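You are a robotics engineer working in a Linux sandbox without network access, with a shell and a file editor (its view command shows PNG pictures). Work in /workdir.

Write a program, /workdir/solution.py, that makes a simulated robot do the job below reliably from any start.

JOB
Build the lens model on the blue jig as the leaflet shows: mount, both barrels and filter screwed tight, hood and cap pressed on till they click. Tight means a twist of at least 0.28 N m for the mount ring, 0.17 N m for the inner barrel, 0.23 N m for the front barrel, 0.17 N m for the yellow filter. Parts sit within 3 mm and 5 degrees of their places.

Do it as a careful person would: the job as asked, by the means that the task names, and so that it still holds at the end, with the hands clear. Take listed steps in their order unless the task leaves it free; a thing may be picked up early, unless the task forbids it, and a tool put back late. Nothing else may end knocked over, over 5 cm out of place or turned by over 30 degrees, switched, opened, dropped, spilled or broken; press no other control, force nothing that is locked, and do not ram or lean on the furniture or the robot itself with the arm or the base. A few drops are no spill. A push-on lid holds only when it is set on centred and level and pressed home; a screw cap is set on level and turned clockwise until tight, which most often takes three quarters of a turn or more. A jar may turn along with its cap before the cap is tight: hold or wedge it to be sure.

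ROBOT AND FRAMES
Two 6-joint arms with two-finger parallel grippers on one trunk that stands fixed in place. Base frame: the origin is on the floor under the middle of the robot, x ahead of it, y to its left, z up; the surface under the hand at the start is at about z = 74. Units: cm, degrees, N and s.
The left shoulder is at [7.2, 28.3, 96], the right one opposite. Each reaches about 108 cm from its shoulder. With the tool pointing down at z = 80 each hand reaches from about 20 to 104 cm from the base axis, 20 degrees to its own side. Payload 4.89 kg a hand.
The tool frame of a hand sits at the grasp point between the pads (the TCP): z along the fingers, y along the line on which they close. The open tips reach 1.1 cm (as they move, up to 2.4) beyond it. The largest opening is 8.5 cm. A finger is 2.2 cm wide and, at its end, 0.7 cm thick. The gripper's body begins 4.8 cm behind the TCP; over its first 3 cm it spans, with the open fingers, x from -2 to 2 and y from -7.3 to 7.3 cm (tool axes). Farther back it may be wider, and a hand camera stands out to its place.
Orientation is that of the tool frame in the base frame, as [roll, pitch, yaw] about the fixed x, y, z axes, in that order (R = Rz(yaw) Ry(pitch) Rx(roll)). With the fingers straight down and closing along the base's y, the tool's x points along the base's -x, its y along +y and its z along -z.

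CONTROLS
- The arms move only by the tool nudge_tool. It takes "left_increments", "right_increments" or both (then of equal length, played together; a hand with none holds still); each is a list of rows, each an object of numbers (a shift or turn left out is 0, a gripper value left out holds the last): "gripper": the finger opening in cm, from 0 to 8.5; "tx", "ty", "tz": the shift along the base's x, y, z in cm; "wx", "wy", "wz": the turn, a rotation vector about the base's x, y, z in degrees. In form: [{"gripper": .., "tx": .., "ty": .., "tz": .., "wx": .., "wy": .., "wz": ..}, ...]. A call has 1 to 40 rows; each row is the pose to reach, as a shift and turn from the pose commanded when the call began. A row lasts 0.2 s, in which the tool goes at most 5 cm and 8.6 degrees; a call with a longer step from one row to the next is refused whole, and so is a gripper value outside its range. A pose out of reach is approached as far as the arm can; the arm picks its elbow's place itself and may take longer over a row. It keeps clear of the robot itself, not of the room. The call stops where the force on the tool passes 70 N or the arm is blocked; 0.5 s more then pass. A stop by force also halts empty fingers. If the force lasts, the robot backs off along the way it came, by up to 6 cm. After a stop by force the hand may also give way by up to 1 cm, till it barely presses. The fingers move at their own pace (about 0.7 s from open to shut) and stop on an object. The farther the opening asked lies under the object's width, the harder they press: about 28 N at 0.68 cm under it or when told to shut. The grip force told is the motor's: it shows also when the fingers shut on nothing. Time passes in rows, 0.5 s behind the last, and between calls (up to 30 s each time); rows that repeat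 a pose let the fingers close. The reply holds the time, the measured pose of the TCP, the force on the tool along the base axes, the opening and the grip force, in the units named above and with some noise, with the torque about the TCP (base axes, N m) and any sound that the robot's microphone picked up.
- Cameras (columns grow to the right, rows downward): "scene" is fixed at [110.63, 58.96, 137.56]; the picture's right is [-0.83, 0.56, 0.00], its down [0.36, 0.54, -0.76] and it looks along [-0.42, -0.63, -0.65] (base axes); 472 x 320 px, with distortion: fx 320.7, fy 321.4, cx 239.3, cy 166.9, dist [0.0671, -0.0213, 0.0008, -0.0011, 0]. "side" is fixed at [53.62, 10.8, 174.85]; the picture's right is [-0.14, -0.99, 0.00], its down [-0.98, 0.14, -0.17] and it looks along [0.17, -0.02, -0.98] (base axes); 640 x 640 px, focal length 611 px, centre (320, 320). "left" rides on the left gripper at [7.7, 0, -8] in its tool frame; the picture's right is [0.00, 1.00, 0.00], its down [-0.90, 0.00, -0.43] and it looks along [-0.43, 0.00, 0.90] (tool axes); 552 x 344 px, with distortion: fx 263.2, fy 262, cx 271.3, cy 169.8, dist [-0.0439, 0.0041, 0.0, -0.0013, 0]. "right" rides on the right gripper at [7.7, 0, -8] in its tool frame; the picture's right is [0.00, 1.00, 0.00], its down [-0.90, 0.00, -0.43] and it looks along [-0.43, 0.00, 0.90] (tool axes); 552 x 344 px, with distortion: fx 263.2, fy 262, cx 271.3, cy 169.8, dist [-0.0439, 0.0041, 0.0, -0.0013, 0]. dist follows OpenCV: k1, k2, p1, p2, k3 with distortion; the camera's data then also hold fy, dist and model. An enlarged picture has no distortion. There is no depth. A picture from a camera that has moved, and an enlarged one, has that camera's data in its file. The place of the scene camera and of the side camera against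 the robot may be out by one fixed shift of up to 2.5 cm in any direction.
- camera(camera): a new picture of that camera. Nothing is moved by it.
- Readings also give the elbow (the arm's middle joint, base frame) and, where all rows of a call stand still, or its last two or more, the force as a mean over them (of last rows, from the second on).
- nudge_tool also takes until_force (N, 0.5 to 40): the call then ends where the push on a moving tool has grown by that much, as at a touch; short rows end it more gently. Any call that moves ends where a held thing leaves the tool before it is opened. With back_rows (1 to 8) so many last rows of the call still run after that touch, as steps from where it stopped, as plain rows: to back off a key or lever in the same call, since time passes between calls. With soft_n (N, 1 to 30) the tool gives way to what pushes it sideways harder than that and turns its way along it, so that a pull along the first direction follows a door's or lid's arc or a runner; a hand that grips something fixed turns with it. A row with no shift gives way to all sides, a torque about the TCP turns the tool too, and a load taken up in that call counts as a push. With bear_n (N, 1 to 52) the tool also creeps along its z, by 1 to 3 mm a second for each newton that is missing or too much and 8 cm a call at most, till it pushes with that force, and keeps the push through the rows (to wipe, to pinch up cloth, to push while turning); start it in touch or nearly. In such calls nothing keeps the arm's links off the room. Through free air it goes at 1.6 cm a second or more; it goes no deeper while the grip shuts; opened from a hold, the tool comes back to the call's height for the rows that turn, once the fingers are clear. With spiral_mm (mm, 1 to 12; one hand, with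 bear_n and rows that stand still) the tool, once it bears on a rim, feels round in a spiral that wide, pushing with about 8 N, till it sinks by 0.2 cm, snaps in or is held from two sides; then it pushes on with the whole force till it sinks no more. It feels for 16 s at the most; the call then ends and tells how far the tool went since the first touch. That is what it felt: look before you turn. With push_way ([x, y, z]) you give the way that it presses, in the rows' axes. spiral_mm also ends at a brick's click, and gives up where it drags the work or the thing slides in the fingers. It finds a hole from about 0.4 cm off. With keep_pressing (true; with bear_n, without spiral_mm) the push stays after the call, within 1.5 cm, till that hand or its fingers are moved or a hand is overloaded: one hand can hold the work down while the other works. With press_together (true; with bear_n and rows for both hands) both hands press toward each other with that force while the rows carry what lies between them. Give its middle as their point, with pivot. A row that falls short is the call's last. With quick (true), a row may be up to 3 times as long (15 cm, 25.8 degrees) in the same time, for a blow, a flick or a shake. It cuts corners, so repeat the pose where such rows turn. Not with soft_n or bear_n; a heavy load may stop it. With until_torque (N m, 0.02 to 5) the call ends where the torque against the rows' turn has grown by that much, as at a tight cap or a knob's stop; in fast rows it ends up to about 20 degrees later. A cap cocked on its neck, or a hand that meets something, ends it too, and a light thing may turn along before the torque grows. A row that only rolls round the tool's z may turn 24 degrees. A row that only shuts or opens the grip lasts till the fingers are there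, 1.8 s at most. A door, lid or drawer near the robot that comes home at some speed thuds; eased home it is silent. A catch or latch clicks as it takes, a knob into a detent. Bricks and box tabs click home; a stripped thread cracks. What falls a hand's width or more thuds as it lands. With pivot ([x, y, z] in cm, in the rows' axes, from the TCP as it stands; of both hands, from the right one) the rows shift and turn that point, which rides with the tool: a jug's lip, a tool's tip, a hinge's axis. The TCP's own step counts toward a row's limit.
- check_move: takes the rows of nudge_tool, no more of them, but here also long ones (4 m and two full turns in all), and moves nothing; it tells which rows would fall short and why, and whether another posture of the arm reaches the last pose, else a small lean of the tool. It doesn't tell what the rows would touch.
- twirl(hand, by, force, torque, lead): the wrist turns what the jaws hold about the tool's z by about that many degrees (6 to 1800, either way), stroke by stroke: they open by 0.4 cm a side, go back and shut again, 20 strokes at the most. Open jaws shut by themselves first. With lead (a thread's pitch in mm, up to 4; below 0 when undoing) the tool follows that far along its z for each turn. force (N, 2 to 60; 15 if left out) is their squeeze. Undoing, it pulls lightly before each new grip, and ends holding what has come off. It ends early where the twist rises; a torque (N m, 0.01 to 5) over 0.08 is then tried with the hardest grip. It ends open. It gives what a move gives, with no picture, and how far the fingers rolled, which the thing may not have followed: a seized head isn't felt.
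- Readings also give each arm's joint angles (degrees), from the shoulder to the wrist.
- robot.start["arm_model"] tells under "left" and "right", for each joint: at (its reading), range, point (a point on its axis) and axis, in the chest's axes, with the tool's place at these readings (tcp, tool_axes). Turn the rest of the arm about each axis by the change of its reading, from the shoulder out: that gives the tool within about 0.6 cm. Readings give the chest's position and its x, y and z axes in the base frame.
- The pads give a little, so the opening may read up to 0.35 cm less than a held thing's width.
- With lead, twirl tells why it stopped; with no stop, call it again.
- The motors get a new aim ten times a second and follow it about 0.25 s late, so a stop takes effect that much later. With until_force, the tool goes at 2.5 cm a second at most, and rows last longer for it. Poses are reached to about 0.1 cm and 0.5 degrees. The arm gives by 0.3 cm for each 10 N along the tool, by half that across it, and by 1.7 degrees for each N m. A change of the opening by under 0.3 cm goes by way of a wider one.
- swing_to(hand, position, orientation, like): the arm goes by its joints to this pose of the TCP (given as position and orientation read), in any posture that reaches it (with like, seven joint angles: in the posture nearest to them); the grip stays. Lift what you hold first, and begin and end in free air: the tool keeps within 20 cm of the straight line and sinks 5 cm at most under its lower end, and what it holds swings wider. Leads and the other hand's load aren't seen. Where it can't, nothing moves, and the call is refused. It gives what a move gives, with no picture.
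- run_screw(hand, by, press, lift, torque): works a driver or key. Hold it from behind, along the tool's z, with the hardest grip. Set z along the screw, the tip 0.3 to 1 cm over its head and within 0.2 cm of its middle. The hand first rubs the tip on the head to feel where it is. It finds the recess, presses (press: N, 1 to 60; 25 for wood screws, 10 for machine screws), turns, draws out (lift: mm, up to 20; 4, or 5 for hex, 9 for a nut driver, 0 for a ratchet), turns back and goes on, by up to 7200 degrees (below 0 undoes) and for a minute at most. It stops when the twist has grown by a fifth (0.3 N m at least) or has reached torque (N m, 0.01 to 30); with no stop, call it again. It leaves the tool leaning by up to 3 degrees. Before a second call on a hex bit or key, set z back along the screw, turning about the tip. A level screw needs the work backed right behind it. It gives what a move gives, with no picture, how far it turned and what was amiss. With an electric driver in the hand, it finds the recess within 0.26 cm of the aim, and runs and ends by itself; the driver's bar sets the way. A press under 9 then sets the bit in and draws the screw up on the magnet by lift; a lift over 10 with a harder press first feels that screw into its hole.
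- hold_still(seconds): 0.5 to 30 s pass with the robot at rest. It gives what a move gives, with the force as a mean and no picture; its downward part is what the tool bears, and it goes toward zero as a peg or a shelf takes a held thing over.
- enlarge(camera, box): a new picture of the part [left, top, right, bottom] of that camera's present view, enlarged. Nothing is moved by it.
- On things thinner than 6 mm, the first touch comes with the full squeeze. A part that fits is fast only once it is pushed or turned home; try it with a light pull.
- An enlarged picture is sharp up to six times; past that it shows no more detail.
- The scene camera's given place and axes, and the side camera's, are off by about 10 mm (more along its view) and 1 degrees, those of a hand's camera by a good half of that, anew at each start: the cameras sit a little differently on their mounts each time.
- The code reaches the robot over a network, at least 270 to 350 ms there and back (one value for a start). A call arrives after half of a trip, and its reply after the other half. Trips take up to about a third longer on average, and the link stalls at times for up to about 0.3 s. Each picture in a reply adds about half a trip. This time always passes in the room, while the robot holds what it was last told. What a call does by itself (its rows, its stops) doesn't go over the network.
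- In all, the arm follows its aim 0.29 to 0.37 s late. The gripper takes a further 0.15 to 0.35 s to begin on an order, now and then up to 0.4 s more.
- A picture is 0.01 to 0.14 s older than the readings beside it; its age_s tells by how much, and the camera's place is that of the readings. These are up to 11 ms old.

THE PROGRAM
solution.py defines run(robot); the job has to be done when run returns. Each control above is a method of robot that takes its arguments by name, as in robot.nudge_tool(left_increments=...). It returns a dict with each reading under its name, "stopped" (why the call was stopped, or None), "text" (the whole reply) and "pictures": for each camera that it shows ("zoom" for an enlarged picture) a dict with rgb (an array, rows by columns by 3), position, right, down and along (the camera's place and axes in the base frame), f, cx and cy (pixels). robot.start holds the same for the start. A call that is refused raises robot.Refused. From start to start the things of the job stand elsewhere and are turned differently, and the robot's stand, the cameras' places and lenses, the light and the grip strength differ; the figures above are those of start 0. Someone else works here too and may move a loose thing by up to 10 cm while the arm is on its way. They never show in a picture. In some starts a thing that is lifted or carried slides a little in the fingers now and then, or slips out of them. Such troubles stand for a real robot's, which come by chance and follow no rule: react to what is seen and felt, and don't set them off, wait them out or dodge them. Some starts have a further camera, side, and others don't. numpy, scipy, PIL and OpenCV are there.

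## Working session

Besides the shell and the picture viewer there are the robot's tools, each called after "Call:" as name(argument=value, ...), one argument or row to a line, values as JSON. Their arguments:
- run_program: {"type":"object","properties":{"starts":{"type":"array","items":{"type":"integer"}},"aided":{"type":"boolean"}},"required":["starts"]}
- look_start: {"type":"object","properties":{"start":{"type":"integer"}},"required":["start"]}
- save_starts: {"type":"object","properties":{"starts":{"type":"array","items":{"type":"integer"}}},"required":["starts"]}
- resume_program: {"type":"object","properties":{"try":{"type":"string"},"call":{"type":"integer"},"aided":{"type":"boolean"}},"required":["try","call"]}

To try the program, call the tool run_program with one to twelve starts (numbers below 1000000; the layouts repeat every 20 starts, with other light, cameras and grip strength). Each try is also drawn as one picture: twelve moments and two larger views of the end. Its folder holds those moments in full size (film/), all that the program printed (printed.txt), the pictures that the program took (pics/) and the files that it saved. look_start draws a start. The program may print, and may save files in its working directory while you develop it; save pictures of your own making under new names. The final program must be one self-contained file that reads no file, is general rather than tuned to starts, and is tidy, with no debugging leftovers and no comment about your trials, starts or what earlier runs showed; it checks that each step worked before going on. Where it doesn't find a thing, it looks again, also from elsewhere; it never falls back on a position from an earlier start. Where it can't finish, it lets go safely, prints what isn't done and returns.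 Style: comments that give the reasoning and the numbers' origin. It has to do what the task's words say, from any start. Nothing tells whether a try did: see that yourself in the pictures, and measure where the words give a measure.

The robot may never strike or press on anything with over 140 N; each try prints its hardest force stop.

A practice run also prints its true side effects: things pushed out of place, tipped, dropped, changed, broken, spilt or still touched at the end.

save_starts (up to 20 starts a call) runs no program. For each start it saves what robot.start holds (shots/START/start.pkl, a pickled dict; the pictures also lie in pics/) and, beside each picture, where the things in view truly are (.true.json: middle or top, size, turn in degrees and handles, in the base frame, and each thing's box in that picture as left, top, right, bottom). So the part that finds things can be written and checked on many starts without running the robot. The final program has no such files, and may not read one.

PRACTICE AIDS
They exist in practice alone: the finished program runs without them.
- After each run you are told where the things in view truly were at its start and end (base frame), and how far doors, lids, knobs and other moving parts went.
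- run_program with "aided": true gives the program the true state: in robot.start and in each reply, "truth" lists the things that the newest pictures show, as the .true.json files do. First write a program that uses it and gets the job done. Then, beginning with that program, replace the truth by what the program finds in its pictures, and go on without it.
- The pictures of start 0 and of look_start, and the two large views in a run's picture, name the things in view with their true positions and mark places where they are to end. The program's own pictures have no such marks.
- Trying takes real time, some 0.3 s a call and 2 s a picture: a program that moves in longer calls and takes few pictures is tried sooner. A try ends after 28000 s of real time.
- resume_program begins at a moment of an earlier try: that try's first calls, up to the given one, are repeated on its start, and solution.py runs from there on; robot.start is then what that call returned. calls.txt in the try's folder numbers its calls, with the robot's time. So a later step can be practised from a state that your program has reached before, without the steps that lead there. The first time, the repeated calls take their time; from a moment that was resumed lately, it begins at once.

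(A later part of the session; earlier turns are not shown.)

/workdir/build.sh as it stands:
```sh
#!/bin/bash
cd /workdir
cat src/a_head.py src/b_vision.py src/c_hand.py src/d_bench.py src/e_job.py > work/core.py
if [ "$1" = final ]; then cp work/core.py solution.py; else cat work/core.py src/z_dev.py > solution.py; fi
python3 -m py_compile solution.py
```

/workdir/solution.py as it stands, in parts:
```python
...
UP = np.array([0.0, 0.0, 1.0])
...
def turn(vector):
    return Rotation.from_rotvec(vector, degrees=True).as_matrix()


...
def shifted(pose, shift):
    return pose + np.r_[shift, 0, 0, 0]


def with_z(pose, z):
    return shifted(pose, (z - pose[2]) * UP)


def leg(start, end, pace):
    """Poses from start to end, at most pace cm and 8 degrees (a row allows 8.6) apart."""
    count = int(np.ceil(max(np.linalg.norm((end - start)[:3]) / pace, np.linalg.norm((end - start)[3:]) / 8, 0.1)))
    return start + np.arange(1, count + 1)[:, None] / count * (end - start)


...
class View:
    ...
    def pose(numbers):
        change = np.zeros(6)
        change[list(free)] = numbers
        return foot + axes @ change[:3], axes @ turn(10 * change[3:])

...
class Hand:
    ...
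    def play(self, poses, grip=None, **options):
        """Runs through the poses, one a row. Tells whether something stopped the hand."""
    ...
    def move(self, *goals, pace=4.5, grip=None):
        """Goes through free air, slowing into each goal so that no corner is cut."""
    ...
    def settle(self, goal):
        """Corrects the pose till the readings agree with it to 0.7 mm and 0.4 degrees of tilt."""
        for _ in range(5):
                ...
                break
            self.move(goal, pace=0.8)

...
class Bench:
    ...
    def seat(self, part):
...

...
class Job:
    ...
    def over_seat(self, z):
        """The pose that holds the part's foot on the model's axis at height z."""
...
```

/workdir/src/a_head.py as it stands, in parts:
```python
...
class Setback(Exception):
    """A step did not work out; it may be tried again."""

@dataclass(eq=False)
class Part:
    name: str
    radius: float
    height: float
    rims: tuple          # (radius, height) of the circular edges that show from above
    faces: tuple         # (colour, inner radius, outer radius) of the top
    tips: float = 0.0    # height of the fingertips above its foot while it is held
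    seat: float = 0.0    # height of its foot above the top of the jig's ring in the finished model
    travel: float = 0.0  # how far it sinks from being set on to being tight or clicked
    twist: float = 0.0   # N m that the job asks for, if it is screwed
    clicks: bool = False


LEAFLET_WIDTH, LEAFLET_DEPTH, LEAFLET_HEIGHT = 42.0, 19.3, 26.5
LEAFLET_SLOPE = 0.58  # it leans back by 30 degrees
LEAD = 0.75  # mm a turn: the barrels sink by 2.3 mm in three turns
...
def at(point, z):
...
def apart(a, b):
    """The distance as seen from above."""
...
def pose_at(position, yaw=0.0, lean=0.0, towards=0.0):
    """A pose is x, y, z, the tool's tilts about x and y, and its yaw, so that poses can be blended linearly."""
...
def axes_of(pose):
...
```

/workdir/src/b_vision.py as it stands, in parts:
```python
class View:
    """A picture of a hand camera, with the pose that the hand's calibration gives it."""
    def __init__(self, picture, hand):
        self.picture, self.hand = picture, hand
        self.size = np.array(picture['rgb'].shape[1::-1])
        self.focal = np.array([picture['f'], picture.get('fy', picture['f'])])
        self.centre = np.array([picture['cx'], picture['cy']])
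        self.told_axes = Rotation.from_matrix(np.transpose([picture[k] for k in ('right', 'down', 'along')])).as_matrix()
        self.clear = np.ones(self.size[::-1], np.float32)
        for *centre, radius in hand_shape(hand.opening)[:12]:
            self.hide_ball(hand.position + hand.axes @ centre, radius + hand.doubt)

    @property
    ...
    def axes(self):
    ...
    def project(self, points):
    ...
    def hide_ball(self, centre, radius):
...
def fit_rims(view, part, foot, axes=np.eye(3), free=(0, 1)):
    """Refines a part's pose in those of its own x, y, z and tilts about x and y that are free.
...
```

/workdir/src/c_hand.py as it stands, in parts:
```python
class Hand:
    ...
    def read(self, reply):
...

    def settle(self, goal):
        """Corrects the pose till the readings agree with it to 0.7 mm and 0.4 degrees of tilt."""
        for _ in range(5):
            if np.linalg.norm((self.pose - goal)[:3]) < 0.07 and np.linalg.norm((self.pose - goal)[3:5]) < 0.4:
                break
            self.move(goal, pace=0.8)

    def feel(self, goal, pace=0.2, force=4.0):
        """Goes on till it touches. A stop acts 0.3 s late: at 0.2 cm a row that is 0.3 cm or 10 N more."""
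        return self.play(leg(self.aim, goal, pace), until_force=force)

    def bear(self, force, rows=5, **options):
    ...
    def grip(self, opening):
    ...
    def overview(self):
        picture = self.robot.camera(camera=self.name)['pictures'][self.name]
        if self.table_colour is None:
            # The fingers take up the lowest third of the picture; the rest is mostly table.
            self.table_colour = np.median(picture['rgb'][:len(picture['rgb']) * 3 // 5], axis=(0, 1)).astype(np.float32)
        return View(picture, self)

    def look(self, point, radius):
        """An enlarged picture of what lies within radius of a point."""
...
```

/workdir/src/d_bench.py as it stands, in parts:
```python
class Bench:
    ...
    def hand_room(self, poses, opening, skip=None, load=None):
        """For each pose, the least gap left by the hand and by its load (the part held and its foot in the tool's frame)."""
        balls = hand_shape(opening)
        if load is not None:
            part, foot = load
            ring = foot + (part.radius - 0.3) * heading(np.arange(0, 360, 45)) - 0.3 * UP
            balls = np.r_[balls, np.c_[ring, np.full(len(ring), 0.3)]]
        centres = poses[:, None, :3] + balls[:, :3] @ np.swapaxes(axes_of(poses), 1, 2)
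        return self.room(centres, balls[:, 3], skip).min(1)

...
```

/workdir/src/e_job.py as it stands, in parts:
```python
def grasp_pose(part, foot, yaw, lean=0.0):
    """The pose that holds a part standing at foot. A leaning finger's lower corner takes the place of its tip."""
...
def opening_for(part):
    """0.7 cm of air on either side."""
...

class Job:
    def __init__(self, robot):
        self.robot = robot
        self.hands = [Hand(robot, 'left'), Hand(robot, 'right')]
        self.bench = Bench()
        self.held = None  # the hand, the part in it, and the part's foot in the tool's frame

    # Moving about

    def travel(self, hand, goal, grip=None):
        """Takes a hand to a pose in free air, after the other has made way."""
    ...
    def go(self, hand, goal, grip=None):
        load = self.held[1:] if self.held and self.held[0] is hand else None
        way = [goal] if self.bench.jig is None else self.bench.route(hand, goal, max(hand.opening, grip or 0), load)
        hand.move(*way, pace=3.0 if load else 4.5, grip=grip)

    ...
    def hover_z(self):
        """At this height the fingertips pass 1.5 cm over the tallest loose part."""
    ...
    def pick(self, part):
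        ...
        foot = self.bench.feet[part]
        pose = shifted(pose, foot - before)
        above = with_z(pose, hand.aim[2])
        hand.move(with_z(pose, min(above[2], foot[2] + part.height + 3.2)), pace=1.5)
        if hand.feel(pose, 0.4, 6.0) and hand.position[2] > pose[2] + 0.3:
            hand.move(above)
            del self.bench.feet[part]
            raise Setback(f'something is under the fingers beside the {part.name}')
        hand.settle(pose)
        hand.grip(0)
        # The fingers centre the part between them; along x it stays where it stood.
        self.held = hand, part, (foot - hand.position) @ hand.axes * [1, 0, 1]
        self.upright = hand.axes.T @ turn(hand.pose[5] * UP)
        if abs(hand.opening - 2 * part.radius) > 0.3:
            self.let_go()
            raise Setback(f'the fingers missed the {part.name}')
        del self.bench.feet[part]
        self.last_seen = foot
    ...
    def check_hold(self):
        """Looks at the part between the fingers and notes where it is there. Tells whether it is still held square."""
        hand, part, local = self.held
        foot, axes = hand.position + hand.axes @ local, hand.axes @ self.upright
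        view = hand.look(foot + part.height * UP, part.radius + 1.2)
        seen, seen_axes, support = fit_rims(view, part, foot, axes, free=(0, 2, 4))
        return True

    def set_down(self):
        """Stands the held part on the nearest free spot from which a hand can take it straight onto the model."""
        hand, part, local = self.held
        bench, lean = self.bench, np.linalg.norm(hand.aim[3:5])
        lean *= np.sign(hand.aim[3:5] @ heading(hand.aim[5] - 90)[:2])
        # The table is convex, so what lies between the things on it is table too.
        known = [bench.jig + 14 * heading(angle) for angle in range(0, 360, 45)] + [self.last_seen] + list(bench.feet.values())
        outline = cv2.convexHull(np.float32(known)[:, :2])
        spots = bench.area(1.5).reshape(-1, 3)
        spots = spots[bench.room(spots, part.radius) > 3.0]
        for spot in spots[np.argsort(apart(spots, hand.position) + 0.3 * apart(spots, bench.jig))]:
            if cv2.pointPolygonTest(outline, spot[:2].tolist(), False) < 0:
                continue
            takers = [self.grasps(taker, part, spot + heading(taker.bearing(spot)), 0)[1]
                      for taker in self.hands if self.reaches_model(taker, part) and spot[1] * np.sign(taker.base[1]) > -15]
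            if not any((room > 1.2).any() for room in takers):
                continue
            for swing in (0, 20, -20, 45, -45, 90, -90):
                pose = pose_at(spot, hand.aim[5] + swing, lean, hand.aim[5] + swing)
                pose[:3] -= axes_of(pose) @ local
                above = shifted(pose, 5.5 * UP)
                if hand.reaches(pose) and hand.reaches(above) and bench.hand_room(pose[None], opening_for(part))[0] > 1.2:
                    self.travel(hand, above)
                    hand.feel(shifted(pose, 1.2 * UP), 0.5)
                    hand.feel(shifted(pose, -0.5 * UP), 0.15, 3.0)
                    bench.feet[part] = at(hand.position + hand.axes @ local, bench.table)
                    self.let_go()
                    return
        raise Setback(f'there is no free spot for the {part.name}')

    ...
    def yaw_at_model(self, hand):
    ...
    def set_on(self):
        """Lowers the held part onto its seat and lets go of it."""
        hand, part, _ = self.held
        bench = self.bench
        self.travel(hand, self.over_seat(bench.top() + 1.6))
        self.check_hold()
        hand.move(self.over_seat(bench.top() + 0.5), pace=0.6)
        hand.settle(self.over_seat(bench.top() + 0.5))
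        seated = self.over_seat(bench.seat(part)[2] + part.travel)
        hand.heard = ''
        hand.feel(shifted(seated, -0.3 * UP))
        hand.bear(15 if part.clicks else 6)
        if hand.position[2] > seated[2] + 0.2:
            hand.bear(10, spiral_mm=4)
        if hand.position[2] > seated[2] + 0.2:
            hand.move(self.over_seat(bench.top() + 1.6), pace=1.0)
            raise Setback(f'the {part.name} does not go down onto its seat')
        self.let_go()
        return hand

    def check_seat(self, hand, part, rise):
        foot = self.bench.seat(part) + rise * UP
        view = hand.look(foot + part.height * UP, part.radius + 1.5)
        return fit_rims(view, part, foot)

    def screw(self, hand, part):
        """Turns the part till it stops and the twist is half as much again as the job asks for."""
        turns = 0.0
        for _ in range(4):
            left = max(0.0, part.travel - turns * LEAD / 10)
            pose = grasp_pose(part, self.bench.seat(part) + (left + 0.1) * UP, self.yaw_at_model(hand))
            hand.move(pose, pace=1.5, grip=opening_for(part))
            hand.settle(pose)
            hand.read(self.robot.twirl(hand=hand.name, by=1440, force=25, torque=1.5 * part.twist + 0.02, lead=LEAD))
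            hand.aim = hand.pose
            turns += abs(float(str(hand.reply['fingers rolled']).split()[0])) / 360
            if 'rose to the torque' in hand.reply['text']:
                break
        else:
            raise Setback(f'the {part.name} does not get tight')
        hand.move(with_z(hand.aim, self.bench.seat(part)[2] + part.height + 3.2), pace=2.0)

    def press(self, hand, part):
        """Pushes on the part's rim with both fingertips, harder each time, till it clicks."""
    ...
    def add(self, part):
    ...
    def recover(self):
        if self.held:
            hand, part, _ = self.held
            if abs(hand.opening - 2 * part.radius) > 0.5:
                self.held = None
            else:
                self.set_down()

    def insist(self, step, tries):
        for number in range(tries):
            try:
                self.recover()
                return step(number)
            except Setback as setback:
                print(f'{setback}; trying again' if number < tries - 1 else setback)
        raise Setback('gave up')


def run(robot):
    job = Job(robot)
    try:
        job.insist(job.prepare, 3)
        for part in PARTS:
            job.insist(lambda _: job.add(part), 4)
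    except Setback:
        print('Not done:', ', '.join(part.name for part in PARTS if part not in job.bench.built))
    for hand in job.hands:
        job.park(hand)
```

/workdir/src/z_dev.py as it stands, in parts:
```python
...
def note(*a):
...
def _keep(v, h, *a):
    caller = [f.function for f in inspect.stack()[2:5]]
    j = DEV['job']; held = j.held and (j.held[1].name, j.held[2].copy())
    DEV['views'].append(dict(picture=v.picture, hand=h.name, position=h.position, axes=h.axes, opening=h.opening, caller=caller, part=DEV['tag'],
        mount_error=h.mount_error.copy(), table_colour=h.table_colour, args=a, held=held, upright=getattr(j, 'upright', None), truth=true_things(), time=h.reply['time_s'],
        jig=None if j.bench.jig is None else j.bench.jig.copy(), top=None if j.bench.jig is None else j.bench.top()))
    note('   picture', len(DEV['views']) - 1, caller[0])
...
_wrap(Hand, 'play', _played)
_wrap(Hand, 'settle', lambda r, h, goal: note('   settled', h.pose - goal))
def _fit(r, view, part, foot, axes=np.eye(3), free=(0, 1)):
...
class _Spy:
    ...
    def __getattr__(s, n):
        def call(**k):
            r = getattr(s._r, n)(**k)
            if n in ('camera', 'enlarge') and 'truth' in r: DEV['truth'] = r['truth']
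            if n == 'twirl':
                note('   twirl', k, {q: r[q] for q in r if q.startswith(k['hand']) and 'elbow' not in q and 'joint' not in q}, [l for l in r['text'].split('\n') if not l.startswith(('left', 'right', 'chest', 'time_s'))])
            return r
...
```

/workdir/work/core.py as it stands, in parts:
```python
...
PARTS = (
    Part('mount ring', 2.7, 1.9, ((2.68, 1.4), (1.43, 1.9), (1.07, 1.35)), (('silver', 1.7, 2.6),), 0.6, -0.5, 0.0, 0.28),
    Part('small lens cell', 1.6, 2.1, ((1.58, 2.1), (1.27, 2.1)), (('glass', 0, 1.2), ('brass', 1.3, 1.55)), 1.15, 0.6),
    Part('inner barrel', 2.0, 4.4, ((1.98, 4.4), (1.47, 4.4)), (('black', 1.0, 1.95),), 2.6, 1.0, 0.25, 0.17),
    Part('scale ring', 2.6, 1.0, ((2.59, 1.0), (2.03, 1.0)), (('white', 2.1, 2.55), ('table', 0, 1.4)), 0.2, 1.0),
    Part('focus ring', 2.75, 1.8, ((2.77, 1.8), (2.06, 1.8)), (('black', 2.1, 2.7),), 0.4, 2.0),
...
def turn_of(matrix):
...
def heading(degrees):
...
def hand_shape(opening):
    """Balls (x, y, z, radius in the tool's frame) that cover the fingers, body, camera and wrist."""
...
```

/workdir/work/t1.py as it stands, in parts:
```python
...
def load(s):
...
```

```bash
cd /workdir; python3 - <<'E'
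s=open('src/b_vision.py').read()
s=s.replace('''        for *centre, radius in hand_shape(hand.opening)[:12]:
            self.hide_ball(hand.position + hand.axes @ centre, radius + hand.doubt)
''','')
open('src/b_vision.py','w').write(s)
s=open('src/c_hand.py').read()
s=s.replace('''        return View(picture, self)

    def look''','''        view = View(picture, self)
        for *centre, radius in hand_shape(self.opening)[:12]:
            view.hide_ball(self.position + self.axes @ centre, radius + self.doubt)
        return view

    def look''')
open('src/c_hand.py','w').write(s)
s=open('src/e_job.py').read()
s=s.replace("cv2.convexHull(np.float32(known)[:, :2])","cv2.convexHull(np.float32([point[:2] for point in known]))")
open('src/e_job.py','w').write(s)
E
./build.sh
cat > work/lib.py <<'E'
import pickle, time, glob, sys
exec(open('/workdir/work/core.py').read())
np.set_printoptions(precision=2,suppress=True,linewidth=200)
PART={p.name:p for p in PARTS}
class FH: pass
def views_of(run):
    out=[]
    for d in pickle.load(open(f'/workdir/runs/{run}/views.pkl','rb')):
        h=FH(); h.__dict__.update(d); h.name=d['hand']; h.doubt=0.15
        v=View(dict(d['picture'],rgb=cv2.imdecode(d['picture']['rgb'],1)),h); v.d=d; v.run=run; v.index=len(out); v.kind=d['caller'][0]; v.part=PART.get(d['part'])
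        if 'dist' in d['picture']:
            for *c,r in hand_shape(h.opening)[:12]: v.hide_ball(h.position+h.axes@c,r+h.doubt)
        out.append(v)
    return out
def draw(v,part,foot,axes=np.eye(3),col=(0,255,0),im=None):
    im=v.picture['rgb'].copy() if im is None else im
    for r,z in part.rims:
        for u in v.project(foot+z*axes[:,2]+r*heading(np.arange(0,360,10))@axes.T): cv2.circle(im,tuple(u.round().astype(int).tolist()),1,col,-1)
    return im
def sheet(ims,cols,w=368,path='/workdir/work/m.png'):
    h=w*344//552
    ims=[cv2.resize(i,(w,h),interpolation=cv2.INTER_AREA) for i in ims]
    while len(ims)%cols: ims.append(np.zeros_like(ims[0]))
    cv2.imwrite(path,np.vstack([np.hstack(ims[i:i+cols]) for i in range(0,len(ims),cols)])[...,::-1])
E
cat > work/t5.py <<'E'
exec(open('/workdir/work/lib.py').read())
R={}; ims=[]
for run in ('011_start0','011_start14','011_start3'):
    for v in views_of(run):
        if v.kind=='check_hold':
            d=v.d; foot=d['position']+d['axes']@d['held'][1]; ax=d['axes']@d['upright']; o=[]
            for free in ((0,),(0,2),(0,2,4),(0,1,2,4)):
                f,a,su=fit_rims(v,v.part,foot,ax,free); o.append(f'{(f-foot)@ax} {turn_of(ax.T@a)[1]:5.1f} {su:.2f}')
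            R.setdefault(v.part.name,[]).append(f'{v.part.name[:10]:10s} '+' | '.join(o))
            if run=='011_start0': ims.append(draw(v,v.part,foot,ax))
for n in R: print('\n'.join(R[n]))
sheet(ims,4,460)
E
python3 work/t5.py
```

```text
mount ring [-0.04  0.   -0.  ]   0.0 0.35 | [ 0.04 -0.   -0.13]   0.0 0.38 | [ 0.02  0.   -0.13]   0.5 0.41 | [-0.2   0.08  0.15]   1.8 0.54
mount ring [ 0.07  0.   -0.  ]   0.0 0.33 | [ 0.2  0.  -0.2]   0.0 0.43 | [ 0.18  0.   -0.09]  -7.0 0.45 | [-0.21 -0.09  0.32]  -4.4 0.61
mount ring [-0.01  0.    0.  ]   0.0 0.31 | [-0.24  0.    0.31]   0.0 0.50 | [ 0.14 -0.   -0.07]  -2.4 0.41 | [-0.01  0.07  0.08]  -1.5 0.60
small lens [ 0.01 -0.   -0.  ]   0.0 0.58 | [ 0.05  0.   -0.04]   0.0 0.57 | [-0.17 -0.    0.14]   1.6 0.66 | [-0.24 -0.01  0.21]   2.0 0.63
small lens [0.06 0.   0.  ]   0.0 0.48 | [ 0.11  0.   -0.06]   0.0 0.48 | [-0.81 -0.    0.62]   8.8 0.52 | [-0.15  0.06  0.35]  -0.5 0.67
small lens [ 0.03 -0.    0.  ]   0.0 0.38 | [ 0.24  0.   -0.24]   0.0 0.42 | [ 0.5  0.  -0.4]  -3.8 0.48 | [-0.26  0.12  0.21]   2.4 0.66
inner barr [-0. -0.  0.]   0.0 0.52 | [ 0.12  0.   -0.16]   0.0 0.55 | [ 0.36  0.   -0.29]  -1.9 0.54 | [ 0.26  0.06 -0.21]  -1.5 0.79
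inner barr [ 0.04  0.   -0.  ]   0.0 0.46 | [ 0.07  0.   -0.04]   0.0 0.43 | [-0.36 -0.    0.24]   2.6 0.50 | [ 0.31  0.1  -0.24]  -0.9 0.63
inner barr [ 0.02  0.   -0.  ]   0.0 0.40 | [ 0.21 -0.   -0.19]   0.0 0.42 | [ 0.47 -0.   -0.32]  -2.1 0.44 | [ 0.2   0.07 -0.14]  -0.6 0.77
scale ring [ 0.05 -0.   -0.  ]   0.0 0.37 | [ 0.1   0.   -0.07]   0.0 0.36 | [ 0.34 -0.   -0.36]  -3.1 0.61 | [ 0.08  0.09 -0.04]  -0.6 0.81
scale ring [ 0.01 -0.    0.  ]   0.0 0.44 | [0.   0.   0.01]   0.0 0.43 | [-0.11 -0.    0.13]   1.4 0.53 | [ 0.17  0.08 -0.19]  -1.2 0.78
scale ring [0.09 0.   0.  ]   0.0 0.35 | [ 0.27 -0.   -0.25]   0.0 0.37 | [ 0.43 -0.   -0.42]  -3.2 0.56 | [ 0.1   0.1  -0.06]  -0.7 0.86
focus ring [-0.03  0.    0.  ]   0.0 0.42 | [ 0.17 -0.   -0.23]   0.0 0.42 | [-0.18 -0.    0.14]   1.9 0.54 | [ 0.08  0.08 -0.13]  -0.1 0.81
focus ring [0.04 0.   0.  ]   0.0 0.32 | [ 0.1   0.   -0.07]   0.0 0.28 | [-0.21 -0.    0.23]   2.1 0.35 | [ 0.14  0.12 -0.12]  -0.2 0.74
focus ring [-0.01  0.    0.  ]   0.0 0.46 | [ 0.08 -0.   -0.09]   0.0 0.44 | [-0.15 -0.    0.12]   1.4 0.48 | [ 0.16  0.07 -0.17]  -0.6 0.66
aperture r [ 0.01  0.   -0.  ]   0.0 0.84 | [ 0.02 -0.   -0.01]   0.0 0.86 | [ 0.05  0.   -0.04]  -0.5 0.89 | [ 0.05 -0.   -0.03]  -0.4 0.89
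aperture r [ 0.04  0.   -0.  ]   0.0 0.41 | [ 0.1  -0.   -0.09]   0.0 0.48 | [-0.23  0.    0.28]   2.5 0.49 | [ 0.03  0.07 -0.02]  -0.3 0.83
aperture r [ 0.01 -0.   -0.  ]   0.0 0.39 | [ 0.17  0.   -0.17]   0.0 0.43 | [ 0.25  0.   -0.27]  -1.6 0.59 | [ 0.04  0.07 -0.04]   0.1 0.82
iris unit  [0.03 0.   0.  ]   0.0 0.63 | [ 0.15  0.   -0.12]   0.0 0.68 | [ 0.07 -0.   -0.05]   0.8 0.66 | [ 0.08 -0.   -0.05]   0.6 0.67
iris unit  [-0.04  0.   -0.  ]   0.0 0.31 | [ 0.16  0.   -0.25]   0.0 0.41 | [-0.8 -0.   0.8]   6.4 0.54 | [-0.19  0.11  0.15]   2.3 0.72
iris unit  [0.03 0.   0.  ]   0.0 0.52 | [ 0.18  0.   -0.16]   0.0 0.59 | [ 0.23  0.   -0.21]  -0.5 0.61 | [-0.03  0.06  0.05]   1.6 0.79
large lens [-0.01  0.   -0.  ]   0.0 0.54 | [-0.1  -0.    0.14]   0.0 0.66 | [0.01 0.   0.05]  -1.2 0.66 | [ 0.02 -0.    0.05]  -1.2 0.66
large lens [ 0.03 -0.    0.  ]   0.0 0.58 | [ 0.07  0.   -0.05]   0.0 0.60 | [ 0.31 -0.   -0.25]  -2.6 0.57 | [0.05 0.04 0.03]  -0.8 0.68
large lens [-0.01 -0.    0.  ]   0.0 0.33 | [ 0.43  0.   -0.43]   0.0 0.41 | [ 0.61  0.   -0.56]  -7.4 0.42 | [ 0.04  0.1  -0.07]   0.3 0.62
front barr [ 0.02  0.   -0.  ]   0.0 0.59 | [ 0.13  0.   -0.11]   0.0 0.77 | [ 0.1  -0.   -0.09]   0.3 0.76 | [-0.18  0.04  0.11]   1.8 0.73
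front barr [-0. -0. -0.]   0.0 0.48 | [ 0.14  0.   -0.17]   0.0 0.46 | [-0.19  0.    0.1 ]   2.0 0.53 | [ 0.12  0.07 -0.13]  -0.3 0.74
front barr [ 0.03 -0.   -0.  ]   0.0 0.66 | [ 0.1   0.   -0.08]   0.0 0.75 | [ 0.09 -0.   -0.07]   0.1 0.77 | [ 0.09 -0.   -0.08]   0.1 0.76
yellow fil [-0.04 -0.    0.  ]   0.0 0.51 | [ 0.05 -0.   -0.09]   0.0 0.67 | [-0.09  0.   -0.01]   1.9 0.69 | [ 0.06  0.04 -0.11]  -0.1 0.66
yellow fil [ 0.01  0.   -0.  ]   0.0 0.66 | [ 0.04  0.   -0.04]   0.0 0.67 | [-0.11 -0.    0.09]   1.8 0.74 | [ 0.02  0.03 -0.02]   0.2 0.78
yellow fil [ 0.05 -0.   -0.  ]   0.0 0.61 | [ 0.05 -0.   -0.  ]   0.0 0.64 | [ 0.13  0.   -0.08]  -1.0 0.64 | [-0.11  0.04  0.12]   2.0 0.75
lens hood  [ 0.06  0.   -0.  ]   0.0 0.43 | [ 0.09  0.   -0.06]   0.0 0.40 | [-0.16  0.    0.13]   2.1 0.56 | [ 0.08  0.07 -0.1 ]   0.5 0.72
lens hood  [0.01 0.   0.  ]   0.0 0.57 | [ 0.03 -0.   -0.03]   0.0 0.60 | [ 0.   -0.   -0.01]   0.2 0.58 | [ 0.08  0.03 -0.07]  -0.5 0.62
hood cap   [ 0.01 -0.   -0.  ]   0.0 0.54 | [ 0.08 -0.   -0.09]   0.0 0.52 | [ 0.24  0.   -0.28]  -2.0 0.57 | [ 0.13  0.07 -0.16]  -1.0 0.74
hood cap   [ 0.02  0.   -0.  ]   0.0 0.58 | [-0.    0.    0.02]   0.0 0.59 | [ 0.06 -0.   -0.05]  -0.5 0.58 | [ 0.17  0.07 -0.17]  -1.5 0.79
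```

View /workdir/work/m.png

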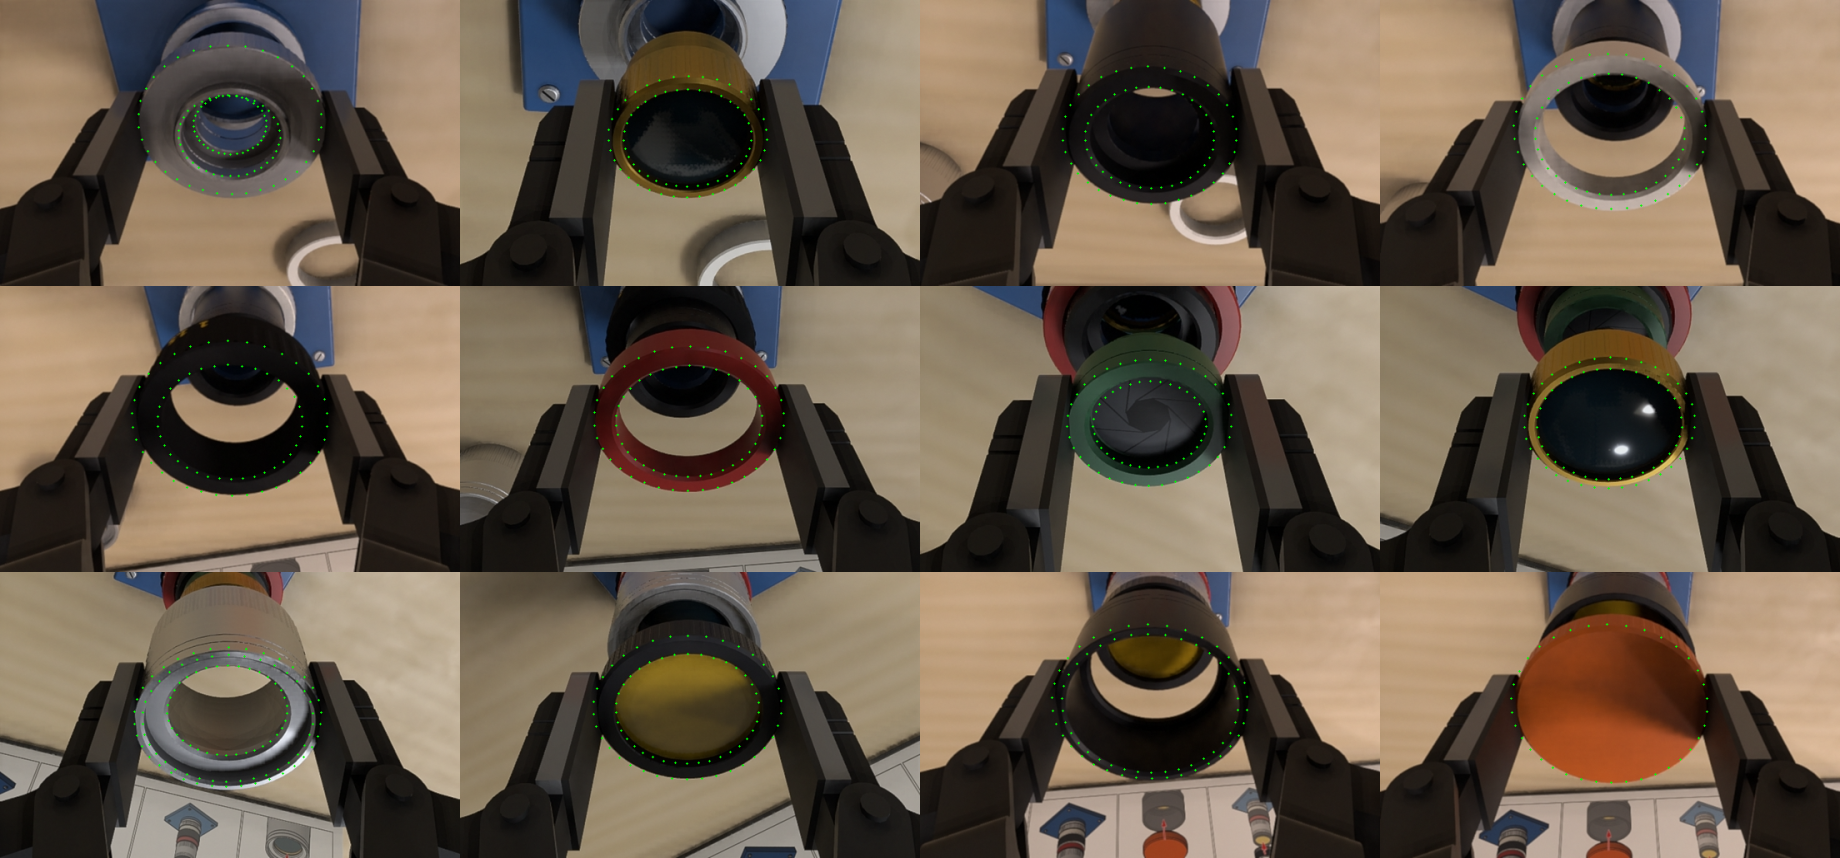

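```bash
cd /workdir; grep -n "" runs/011_start3/calls.txt | awk '{print}' | sed -n 105,125p | cut -c1-150; grep -A12 "===== scale" runs/011_start3/log.txt | cut -c1-200; grep camera runs/011_start3/log.txt
```

```text
105:105 246.1 s nudge_tool
106:106 247.3 s nudge_tool
107:107 248.5 s nudge_tool
108:108 320.0 s twirl
109:109 321.9 s nudge_tool
110:110 323.1 s nudge_tool
111:111 324.4 s nudge_tool
112:112 350.8 s twirl
113:113 352.9 s nudge_tool
114:114 356.2 s nudge_tool
115:115 356.5 s enlarge
116:116 359.1 s nudge_tool
117:117 361.0 s nudge_tool
118:118 362.3 s nudge_tool
119:119 363.5 s nudge_tool
120:120 364.8 s nudge_tool
121:121 366.0 s nudge_tool
122:122 367.2 s nudge_tool
123:123 369.8 s nudge_tool
124:124 372.2 s nudge_tool
125:125 375.8 s nudge_tool
[ 352.9   264] ===== scale ring
[ 352.9   264] grasp scale ring left [ 75.72  -2.68  76.23  -0.    -0.   -78.34] True room [2.78]
[ 356.2   267]    picture 27 sight
[ 356.2   267]    match scale ring 0.88 [75.72 -2.6  73.99] moved [-0.    0.08]
[ 356.2   267]    fit scale ring (0, 1) [75.72 -2.65 73.99] change [ 0.   -0.05  0.  ] [0. 0.] support 0.98 ('true', [75.7, -2.7, 74.5], [74.0, 75.0], 0)
[ 361.0   268]    play left {'until_force': 6.0} grip None pose [ 75.65  -2.68  76.25   0.02  -0.1  -78.1 ] off [-0.07 -0.03  0.02] F [0.2, -0.3, -0.2] w 6.54 0.0  
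[ 367.2   271]    settled [ 0.04 -0.02 -0.08  0.02 -0.1  -0.26]
[ 369.8   272]    play left {} grip 0 pose [ 75.78  -2.66  76.17   0.    -0.   -78.6 ] off [ 0.04 -0.   -0.02] F [0.0, 0.1, -0.6] w 5.19 33.9  
[ 375.8   276]    picture 28 check_hold
[ 375.8   276]    fit scale ring (0, 2, 4) [78.17  9.65 82.5 ] change [ 0.45  0.   -0.43] [ 0.   -3.42] support 0.44 ('true', [78.1, 10.0, 83.4], [82.9, 84.0], 1)
[ 377.8   277]    settled [ 0.04  0.02  0.03  0.02 -0.1   0.07]
[ 379.9   279]    play left {'until_force': 4.0} grip None pose [ 78.11  10.    83.37   0.02  -0.1  -78.2 ] off [ 0.05 -0.04  4.6 ] F [-1.1, 0.0, 0.4] w 5.19 34.1 stopped in row 6 (left hand): the for
[ 381.9   281]    play left {'bear_n': 6} grip None pose [ 78.04  10.    83.29   0.1    0.02 -78.2 ] off [-0.07  0.   -0.08] F [-2.3, 1.0, 5.9] w 5.19 34.0  
[  53.6    38] camera left [ 0.39 -0.04  0.45  0.21  0.12  0.04] (array([78.05, 10.06, 74.  ]), np.float64(0.725925925925926))
[  65.7    45] camera left [ 0.39 -0.04  0.46  0.21  0.12  0.04] (array([78.05, 10.06, 73.99]), np.float64(0.7240740740740741))
[  94.8    63] camera right [ 0.3  -0.1   0.05 -0.68 -0.22  0.37] (array([78.05, 10.  , 73.99]), np.float64(0.7796296296296297))
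```

```bash
cd /workdir; cat > work/exp_head.py <<'E'

import pickle
np.set_printoptions(precision=2, suppress=True, linewidth=200)
def resume_job(robot, layout):
    now = robot.start
    class Shim:
        Refused = robot.Refused
        def __getattr__(s, n): return getattr(robot, n)
    r = Shim(); r.start = pickle.loads(START)
    j = Job(r)
    for h in j.hands:
        h.read(now); h.aim = h.pose; h.doubt = .15; h.table_colour = np.float32([160, 140, 110])
    return j
def truth(robot, name):
    return [(t['centre'], t['foot_top_z'], t['tilt']) for t in robot.check_move(left_increments=[dict(tx=0.0)]).get('truth', []) if t['name'] == name]
E
cat > work/exp1.py <<'E'
def run(robot):
    j = resume_job(robot, 3); h = j.hands[0]; b = j.bench; part = PARTS[3]
    h.mount_error = np.array([0.39, -0.04, 0.46, 0.21, 0.12, 0.04]); b.jig = np.array([78.05, 10.04, 73.99]); b.built = list(PARTS[:3])
    local = np.array([0.0, 0, 2.18]); j.held = h, part, local
    def look():
        foot = h.position + h.axes @ j.held[2]; ax = turn(h.pose[5] * UP)
        v = h.look(foot + UP, 4)
        f, a, su = fit_rims(v, part, foot, ax); f2, a2, su2 = fit_rims(v, part, f, ax, (0, 1, 2, 4))
        j.held = h, part, (f - h.position) @ h.axes
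        print('  hold', j.held[2], round(su, 2), (f2 - f) @ ax, turn_of(ax.T @ a2)[1].round(1), truth(robot, 'scale ring'))
    look()
    seated = j.over_seat(b.seat(part)[2])
    for off in ((0, 0), (0.13, 0), (-0.1, 0.1)):
      for opts, pace in ((dict(until_force=10), 0.2), (dict(until_force=10, soft_n=2), 0.2), (dict(until_force=10, soft_n=1), 0.4)):
        top = shifted(j.over_seat(b.top() + 0.5), [*off, 0])
        h.move(top, pace=0.6); h.settle(top); t = h.reply['time_s']
        goal = with_z(top, j.over_seat(b.seat(part)[2])[2] - 0.3)
        for k in range(3):
            h.play(leg(h.aim, goal, pace), **opts)
            print(off, opts, pace, 'off', (h.pose - goal), 'F', h.reply['left_force'], round(h.reply['time_s'] - t, 1), (h.reply['stopped'] or '')[:60])
            if h.position[2] < goal[2] + 0.5: break
        print('  ', truth(robot, 'scale ring'))
        h.play(leg(h.aim, j.over_seat(b.top() + 1.6), 0.3))
        look()
E
cat > work/mkexp.sh <<'E'
#!/bin/bash
# mkexp.sh layout expfile
cd /workdir; ./build.sh final
python3 - $1 <<'P' >> solution.py
import pickle,sys
s=pickle.load(open(f'/workdir/shots/{sys.argv[1]}/start.pkl','rb'))
s['pictures']={k:dict(v,rgb=v['rgb']*0) for k,v in s['pictures'].items() if k in('left','right')}
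import zlib
print('import zlib\nSTART=zlib.decompress(%r)'%zlib.compress(pickle.dumps(s)))
P
cat work/exp_head.py $2 >> solution.py; python3 -m py_compile solution.py
E
chmod +x work/mkexp.sh; work/mkexp.sh 3 work/exp1.py
```

```text
(no output)
```

Call:
resume_program(
  try="011_start3",
  call=125,
  aided=true,
)

```text
start 3: the program ran to its end; ended at 511 s after 71 calls; force stops 0; side effects: lens scale is still touched; picture: runs/012_start3/film.png
truly, at the start (base frame, cm): small lens cell middle [87.4, 4.9, 75.1], turned 53.0 degrees; scale ring middle [75.7, -2.7, 74.5], turned -13.0 degrees; ribbed focus ring middle [56.1, 32.4, 74.9], turned 100.0 degrees; aperture ring middle [62.6, 9.4, 74.5], turned -168.0 degrees; iris unit middle [74.7, 34.0, 74.8], turned -73.0 degrees; large lens cell middle [67.0, 21.2, 74.8], turned 119.0 degrees; mount ring middle [75.2, 22.6, 74.9], turned -55.0 degrees; inner barrel middle [82.8, 44.2, 76.2], turned 56.0 degrees; front barrel middle [79.5, -15.8, 75.7], turned 140.0 degrees; yellow filter middle [66.5, 0.7, 74.6], turned 134.0 degrees; lens hood middle [105.7, 33.1, 75.4], turned 60.0 degrees; hood cap middle [88.0, 19.7, 74.7], turned -165.0 degrees
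truly, at the end (base frame, cm): small lens cell middle [78.0, 10.0, 77.6], turned 58.0 degrees; scale ring middle [78.1, 9.9, 83.3], turned -13.0 degrees; ribbed focus ring middle [56.1, 32.4, 74.9], turned 100.0 degrees; aperture ring middle [62.6, 9.4, 74.5], turned -168.0 degrees; iris unit middle [74.7, 34.0, 74.8], turned -73.0 degrees; large lens cell middle [67.0, 21.2, 74.8], turned 119.0 degrees; mount ring middle [78.0, 10.0, 76.4], turned -140.0 degrees; inner barrel middle [78.0, 10.0, 79.1], turned 62.0 degrees; front barrel middle [79.5, -15.8, 75.7], turned 140.0 degrees; yellow filter middle [66.5, 0.7, 74.6], turned 134.0 degrees; lens hood middle [105.7, 33.1, 75.4], turned 60.0 degrees; hood cap middle [88.0, 19.7, 74.7], turned -165.0 degrees; leaflet middle [106.8, 5.4, 87.3], turned -100.0 degrees
8.0, 10.0, 83.2], [82.7, 83.7], 0)]
(0, 0) {'until_force': 10, 'soft_n': 2} 0.2 off [-0.03 -0.01  0.32  0.   -0.    0.1 ] F [-2.4, 1.0, 6.7] 6.2 
   [([78.0, 10.0, 77.4], [76.9, 77.9], 0)]
  hold [-0.    0.08  2.18] 0.78 [ 0.09 -0.01 -0.09] -0.6 [([77.9, 10.0, 83.2], [82.7, 83.8], 1)]
(0, 0) {'until_force': 10, 'soft_n': 1} 0.4 off [-0.02  0.03  0.32  0.04 -0.2  -0.02] F [-2.8, 0.9, 6.6] 3.6 
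   [([78.0, 10.0, 77.4], [76.9, 77.9], 0)]
  hold [-0.02  0.08  2.18] 0.76 [ 0.09 -0.02 -0.1 ] -0.6 [([78.0, 10.0, 83.2], [82.7, 83.7], 0)]
(0.13, 0) {'until_force': 10} 0.2 off [-0.07 -0.07  0.32  0.2   0.04 -0.01] F [-1.8, 0.8, 1.2] 6.5 stopped in row 27 (left hand): the force on the tool changed
   [([78.0, 10.0, 77.4], [76.9, 77.9], 0)]
  hold [-0.04  0.1   2.18] 0.76 [ 0.05 -0.01 -0.05] -0.5 [([78.1, 10.0, 83.4], [82.9, 83.9], 0)]
(0.13, 0) {'until_force': 10, 'soft_n': 2} 0.2 off [-0.04 -0.03  0.3   0.14 -0.18  0.1 ] F [-1.7, 0.1, 6.4] 6.2 
   [([78.0, 10.0, 77.4], [76.9, 77.9], 0)]
  hold [0.02 0.11 2.18] 0.72 [ 0.09 -0.01 -0.09] -1.0 [([77.9, 10.0, 83.3], [82.7, 83.8], 0)]
(0.13, 0) {'until_force': 10, 'soft_n': 1} 0.4 off [-0.04 -0.    0.31  0.12 -0.08  0.23] F [-2.4, 0.9, 6.0] 3.6 
   [([78.0, 10.0, 77.4], [76.9, 77.9], 0)]
  hold [-0.02  0.08  2.18] 0.83 [ 0.07 -0.01 -0.07] -0.7 [([78.0, 10.0, 83.2], [82.7, 83.7], 0)]
(-0.1, 0.1) {'until_force': 10} 0.2 off [ 0.09 -0.08  0.31 -0.23 -0.36  0.11] F [1.5, -5.0, 4.7] 6.5 
   [([78.0, 10.0, 77.4], [76.9, 77.9], 0)]
  hold [-0.06  0.09  2.18] 0.81 [ 0.05 -0.01 -0.05] -0.5 [([77.9, 10.1, 83.2], [82.7, 83.7], 0)]
(-0.1, 0.1) {'until_force': 10, 'soft_n': 2} 0.2 off [ 0.11 -0.12  3.91  0.26 -0.25  0.03] F [-0.6, 0.1, 1.0] 2.9 stopped in row 11 (left hand): the force on the tool changed
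(-0.1, 0.1) {'until_force': 10, 'soft_n': 2} 0.2 off [ 0.12 -0.12  3.91  0.26 -0.25  0.03] F [-0.1, -0.7, 1.1] 4.7 stopped in row 5 (left hand): the force on the tool changed 
(-0.1, 0.1) {'until_force': 10, 'soft_n': 2} 0.2 off [ 0.12 -0.13  3.9   0.26 -0.25  0.03] F [-0.3, 0.5, 0.9] 6.4 stopped in row 5 (left hand): the force on the tool changed 
   [([78.0, 10.0, 81.0], [80.0, 82.1], 10)]
  hold [0.14 0.11 2.18] 0.39 [ 0.11 -0.02 -0.22] -0.2 [([78.0, 10.1, 83.5], [82.4, 84.5], 10)]
(-0.1, 0.1) {'until_force': 10, 'soft_n': 1} 0.4 off [ 0.12  0.03  0.27 -0.    0.    0.05] F [0.2, -3.1, 6.8] 3.7 
   [([78.0, 10.0, 77.4], [76.9, 77.9], 0)]
  hold [-0.02  0.08  2.18] 0.82 [ 0.05 -0.01 -0.05] -0.6 [([78.1, 9.9, 83.3], [82.7, 83.8], 0)]
```

```bash
cd /workdir; python3 - <<'E'
s=open('src/e_job.py').read()
def rep(a,b,n=1):
    global s
    assert s.count(a)>=1,a
    s=s.replace(a,b)
rep('''class Job:
''','''@dataclass
class Hold:
    """A part in a hand."""
    hand: Hand
    part: Part
    foot: np.ndarray    # its foot and its axes in the tool's frame
    axes: np.ndarray
    source: np.ndarray  # where it stood

    def place(self):
        return self.hand.position + self.hand.axes @ self.foot, self.hand.axes @ self.axes


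class Job:
''')
rep("self.held = None  # the hand, the part in it, and the part's foot in the tool's frame","self.hold = None")
rep("load = self.held[1:] if self.held and self.held[0] is hand else None","load = self.hold if self.hold and self.hold.hand is hand else None")
a=s.index("        hand.settle(pose)\n        hand.grip(0)"); b=s.index("    def set_down")
s=s[:a]+'''        hand.settle(pose, 0.13)
        hand.grip(0)
        # The fingers centre the part between them; along x it stays where it stood.
        local = (foot - hand.position) @ hand.axes * [1, 0, 1]
        self.hold = Hold(hand, part, local, hand.axes.T @ turn(hand.pose[5] * UP), foot)
        if abs(hand.opening - 2 * part.radius) > 0.3:
            self.let_go()
            raise Setback(f'the fingers missed the {part.name}')
        self.check_hold()
        del self.bench.feet[part]
        hand.move(with_z(pose, max(pose[2] + 5.5, self.hover_z())), pace=1.5)
        return direct

    def let_go(self):
        """Opens the fingers and rises till their tips are over the part, and over the model if they are at it."""
        hand, part, foot = self.hold.hand, self.hold.part, self.hold.place()[0]
        top = max(foot[2] + part.height, self.bench.top() if apart(foot, self.bench.jig) < 3 else 0)
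        hand.grip(opening_for(part))
        self.hold = None
        hand.move(with_z(hand.aim, max(top + 3.5, self.hover_z())), pace=2.0)

    def check_hold(self):
        """Looks at the part between the fingers and notes where it is there. Tells whether it is still held square."""
        hold, (foot, axes) = self.hold, self.hold.place()
        view = hold.hand.look(foot + hold.part.height * UP, hold.part.radius + 1.2)
        seen, _, support = fit_rims(view, hold.part, foot, axes)
        if support < 0.4 or apart(seen, foot) > 0.25:
            return False
        hold.foot = (seen - hold.hand.position) @ hold.hand.axes
        return True

'''+s[b:]
rep('''        hand, part, local = self.held
        bench, lean''','''        hand, part, local = self.hold.hand, self.hold.part, self.hold.foot
        bench, lean''')
rep("[self.last_seen]","[self.hold.source]")
rep('''        hand, part, local = self.held
        pose = pose_at(at(self.bench.jig, z), self.yaw_at_model(hand))
        return shifted(pose, -axes_of(pose) @ local)''','''        pose = pose_at(at(self.bench.jig, z), self.yaw_at_model(self.hold.hand))
        return shifted(pose, -axes_of(pose) @ self.hold.foot)''')
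a=s.index("        hand, part, _ = self.held\n        bench = self.bench"); b=s.index("    def check_seat")
s=s[:a]+'''        hand, part, bench = self.hold.hand, self.hold.part, self.bench
        hand.heard = ''
        self.travel(hand, self.over_seat(bench.top() + 1.6))
        for second_try in (False, True):
            if not self.check_hold():
                raise Setback(f'the {part.name} has shifted in the fingers')
            hand.move(self.over_seat(bench.top() + 0.5), pace=0.6)
            hand.settle(self.over_seat(bench.top() + 0.5), 0.1)
            seated = self.over_seat(bench.seat(part)[2] + part.travel)
            # The fits leave about 0.5 mm of play, as much as the arm scatters, so the hand yields sideways.
            hand.feel(shifted(seated, -0.35 * UP), 0.2, 8.0, soft_n=1)
            if second_try and hand.position[2] > seated[2] + 0.2:
                hand.bear(8, spiral_mm=4)
            if hand.position[2] < seated[2] + 0.2:
                break
            hand.move(self.over_seat(bench.top() + 1.6), pace=0.5)
        else:
            raise Setback(f'the {part.name} does not go down onto its seat')
        if part.clicks:
            hand.bear(15)
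        self.let_go()
        return hand

'''+s[b:]
rep('''            left = max(0.0, part.travel - turns * LEAD / 10)
            pose = grasp_pose(part, self.bench.seat(part) + (left + 0.1) * UP, self.yaw_at_model(hand))''','''            pose = grasp_pose(part, self.bench.seat(part) + 0.1 * UP, self.yaw_at_model(hand))''')
rep("            hand.settle(pose)\n            hand.read","            hand.settle(pose, 0.08)\n            hand.read")
rep("part.height + 3.2), pace=2.0)\n\n    def press","part.height + 3.5), pace=2.0)\n\n    def press")
a=s.index("        if self.held:\n"); b=s.index("    def insist")
s=s[:a]+'''        if self.hold:
            self.hold.hand.grip(0)
            if abs(self.hold.hand.opening - 2 * self.hold.part.radius) > 0.5:
                self.hold = None
            else:
                self.set_down()

'''+s[b:]
rep("job.add(part), 4)","job.add(part), 8)")
assert 'self.held' not in s
open('src/e_job.py','w').write(s)
s=open('src/c_hand.py').read()
rep('''    def settle(self, goal):
        """Corrects the pose till the readings agree with it to 0.7 mm and 0.4 degrees of tilt."""''','''    def settle(self, goal, within):
        """Corrects the pose till the readings agree with it to within that many cm and 0.4 degrees of tilt."""''')
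rep("[:3]) < 0.07 and","[:3]) < within and")
rep("def feel(self, goal, pace=0.2, force=4.0):","def feel(self, goal, pace=0.2, force=4.0, **options):")
rep("until_force=force)","until_force=force, **options)")
open('src/c_hand.py','w').write(s)
s=open('src/d_bench.py').read()
rep('''            part, foot = load
            ring = foot + (part.radius - 0.3)''','''            ring = load.foot + (load.part.radius - 0.3)''')
rep("left by the hand and by its load (the part held and its foot in the tool's frame).","left by the hand and by the part that it holds.")
open('src/d_bench.py','w').write(s)
s=open('src/z_dev.py').read()
rep("held = j.held and (j.held[1].name, j.held[2].copy())","held = j.hold and (j.hold.part.name, j.hold.foot.copy())")
rep("upright=getattr(j, 'upright', None)","upright=j.hold and j.hold.axes")
rep("lambda r, h, goal: note('   settled'","lambda r, h, goal, w: note('   settled'")
rep("h.reply['stopped'] or ''","(h.reply['stopped'] or '')[:110]")
rep("{q: r[q] for q in r if q.startswith(k['hand']) and 'elbow' not in q and 'joint' not in q}","r[k['hand']+'_position'], r[k['hand']+'_orientation']")
rep("note('   twirl', k,","note('   twirl', k['by'],")
open('src/z_dev.py','w').write(s)
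E
./build.sh
```

```text
(no output)
```

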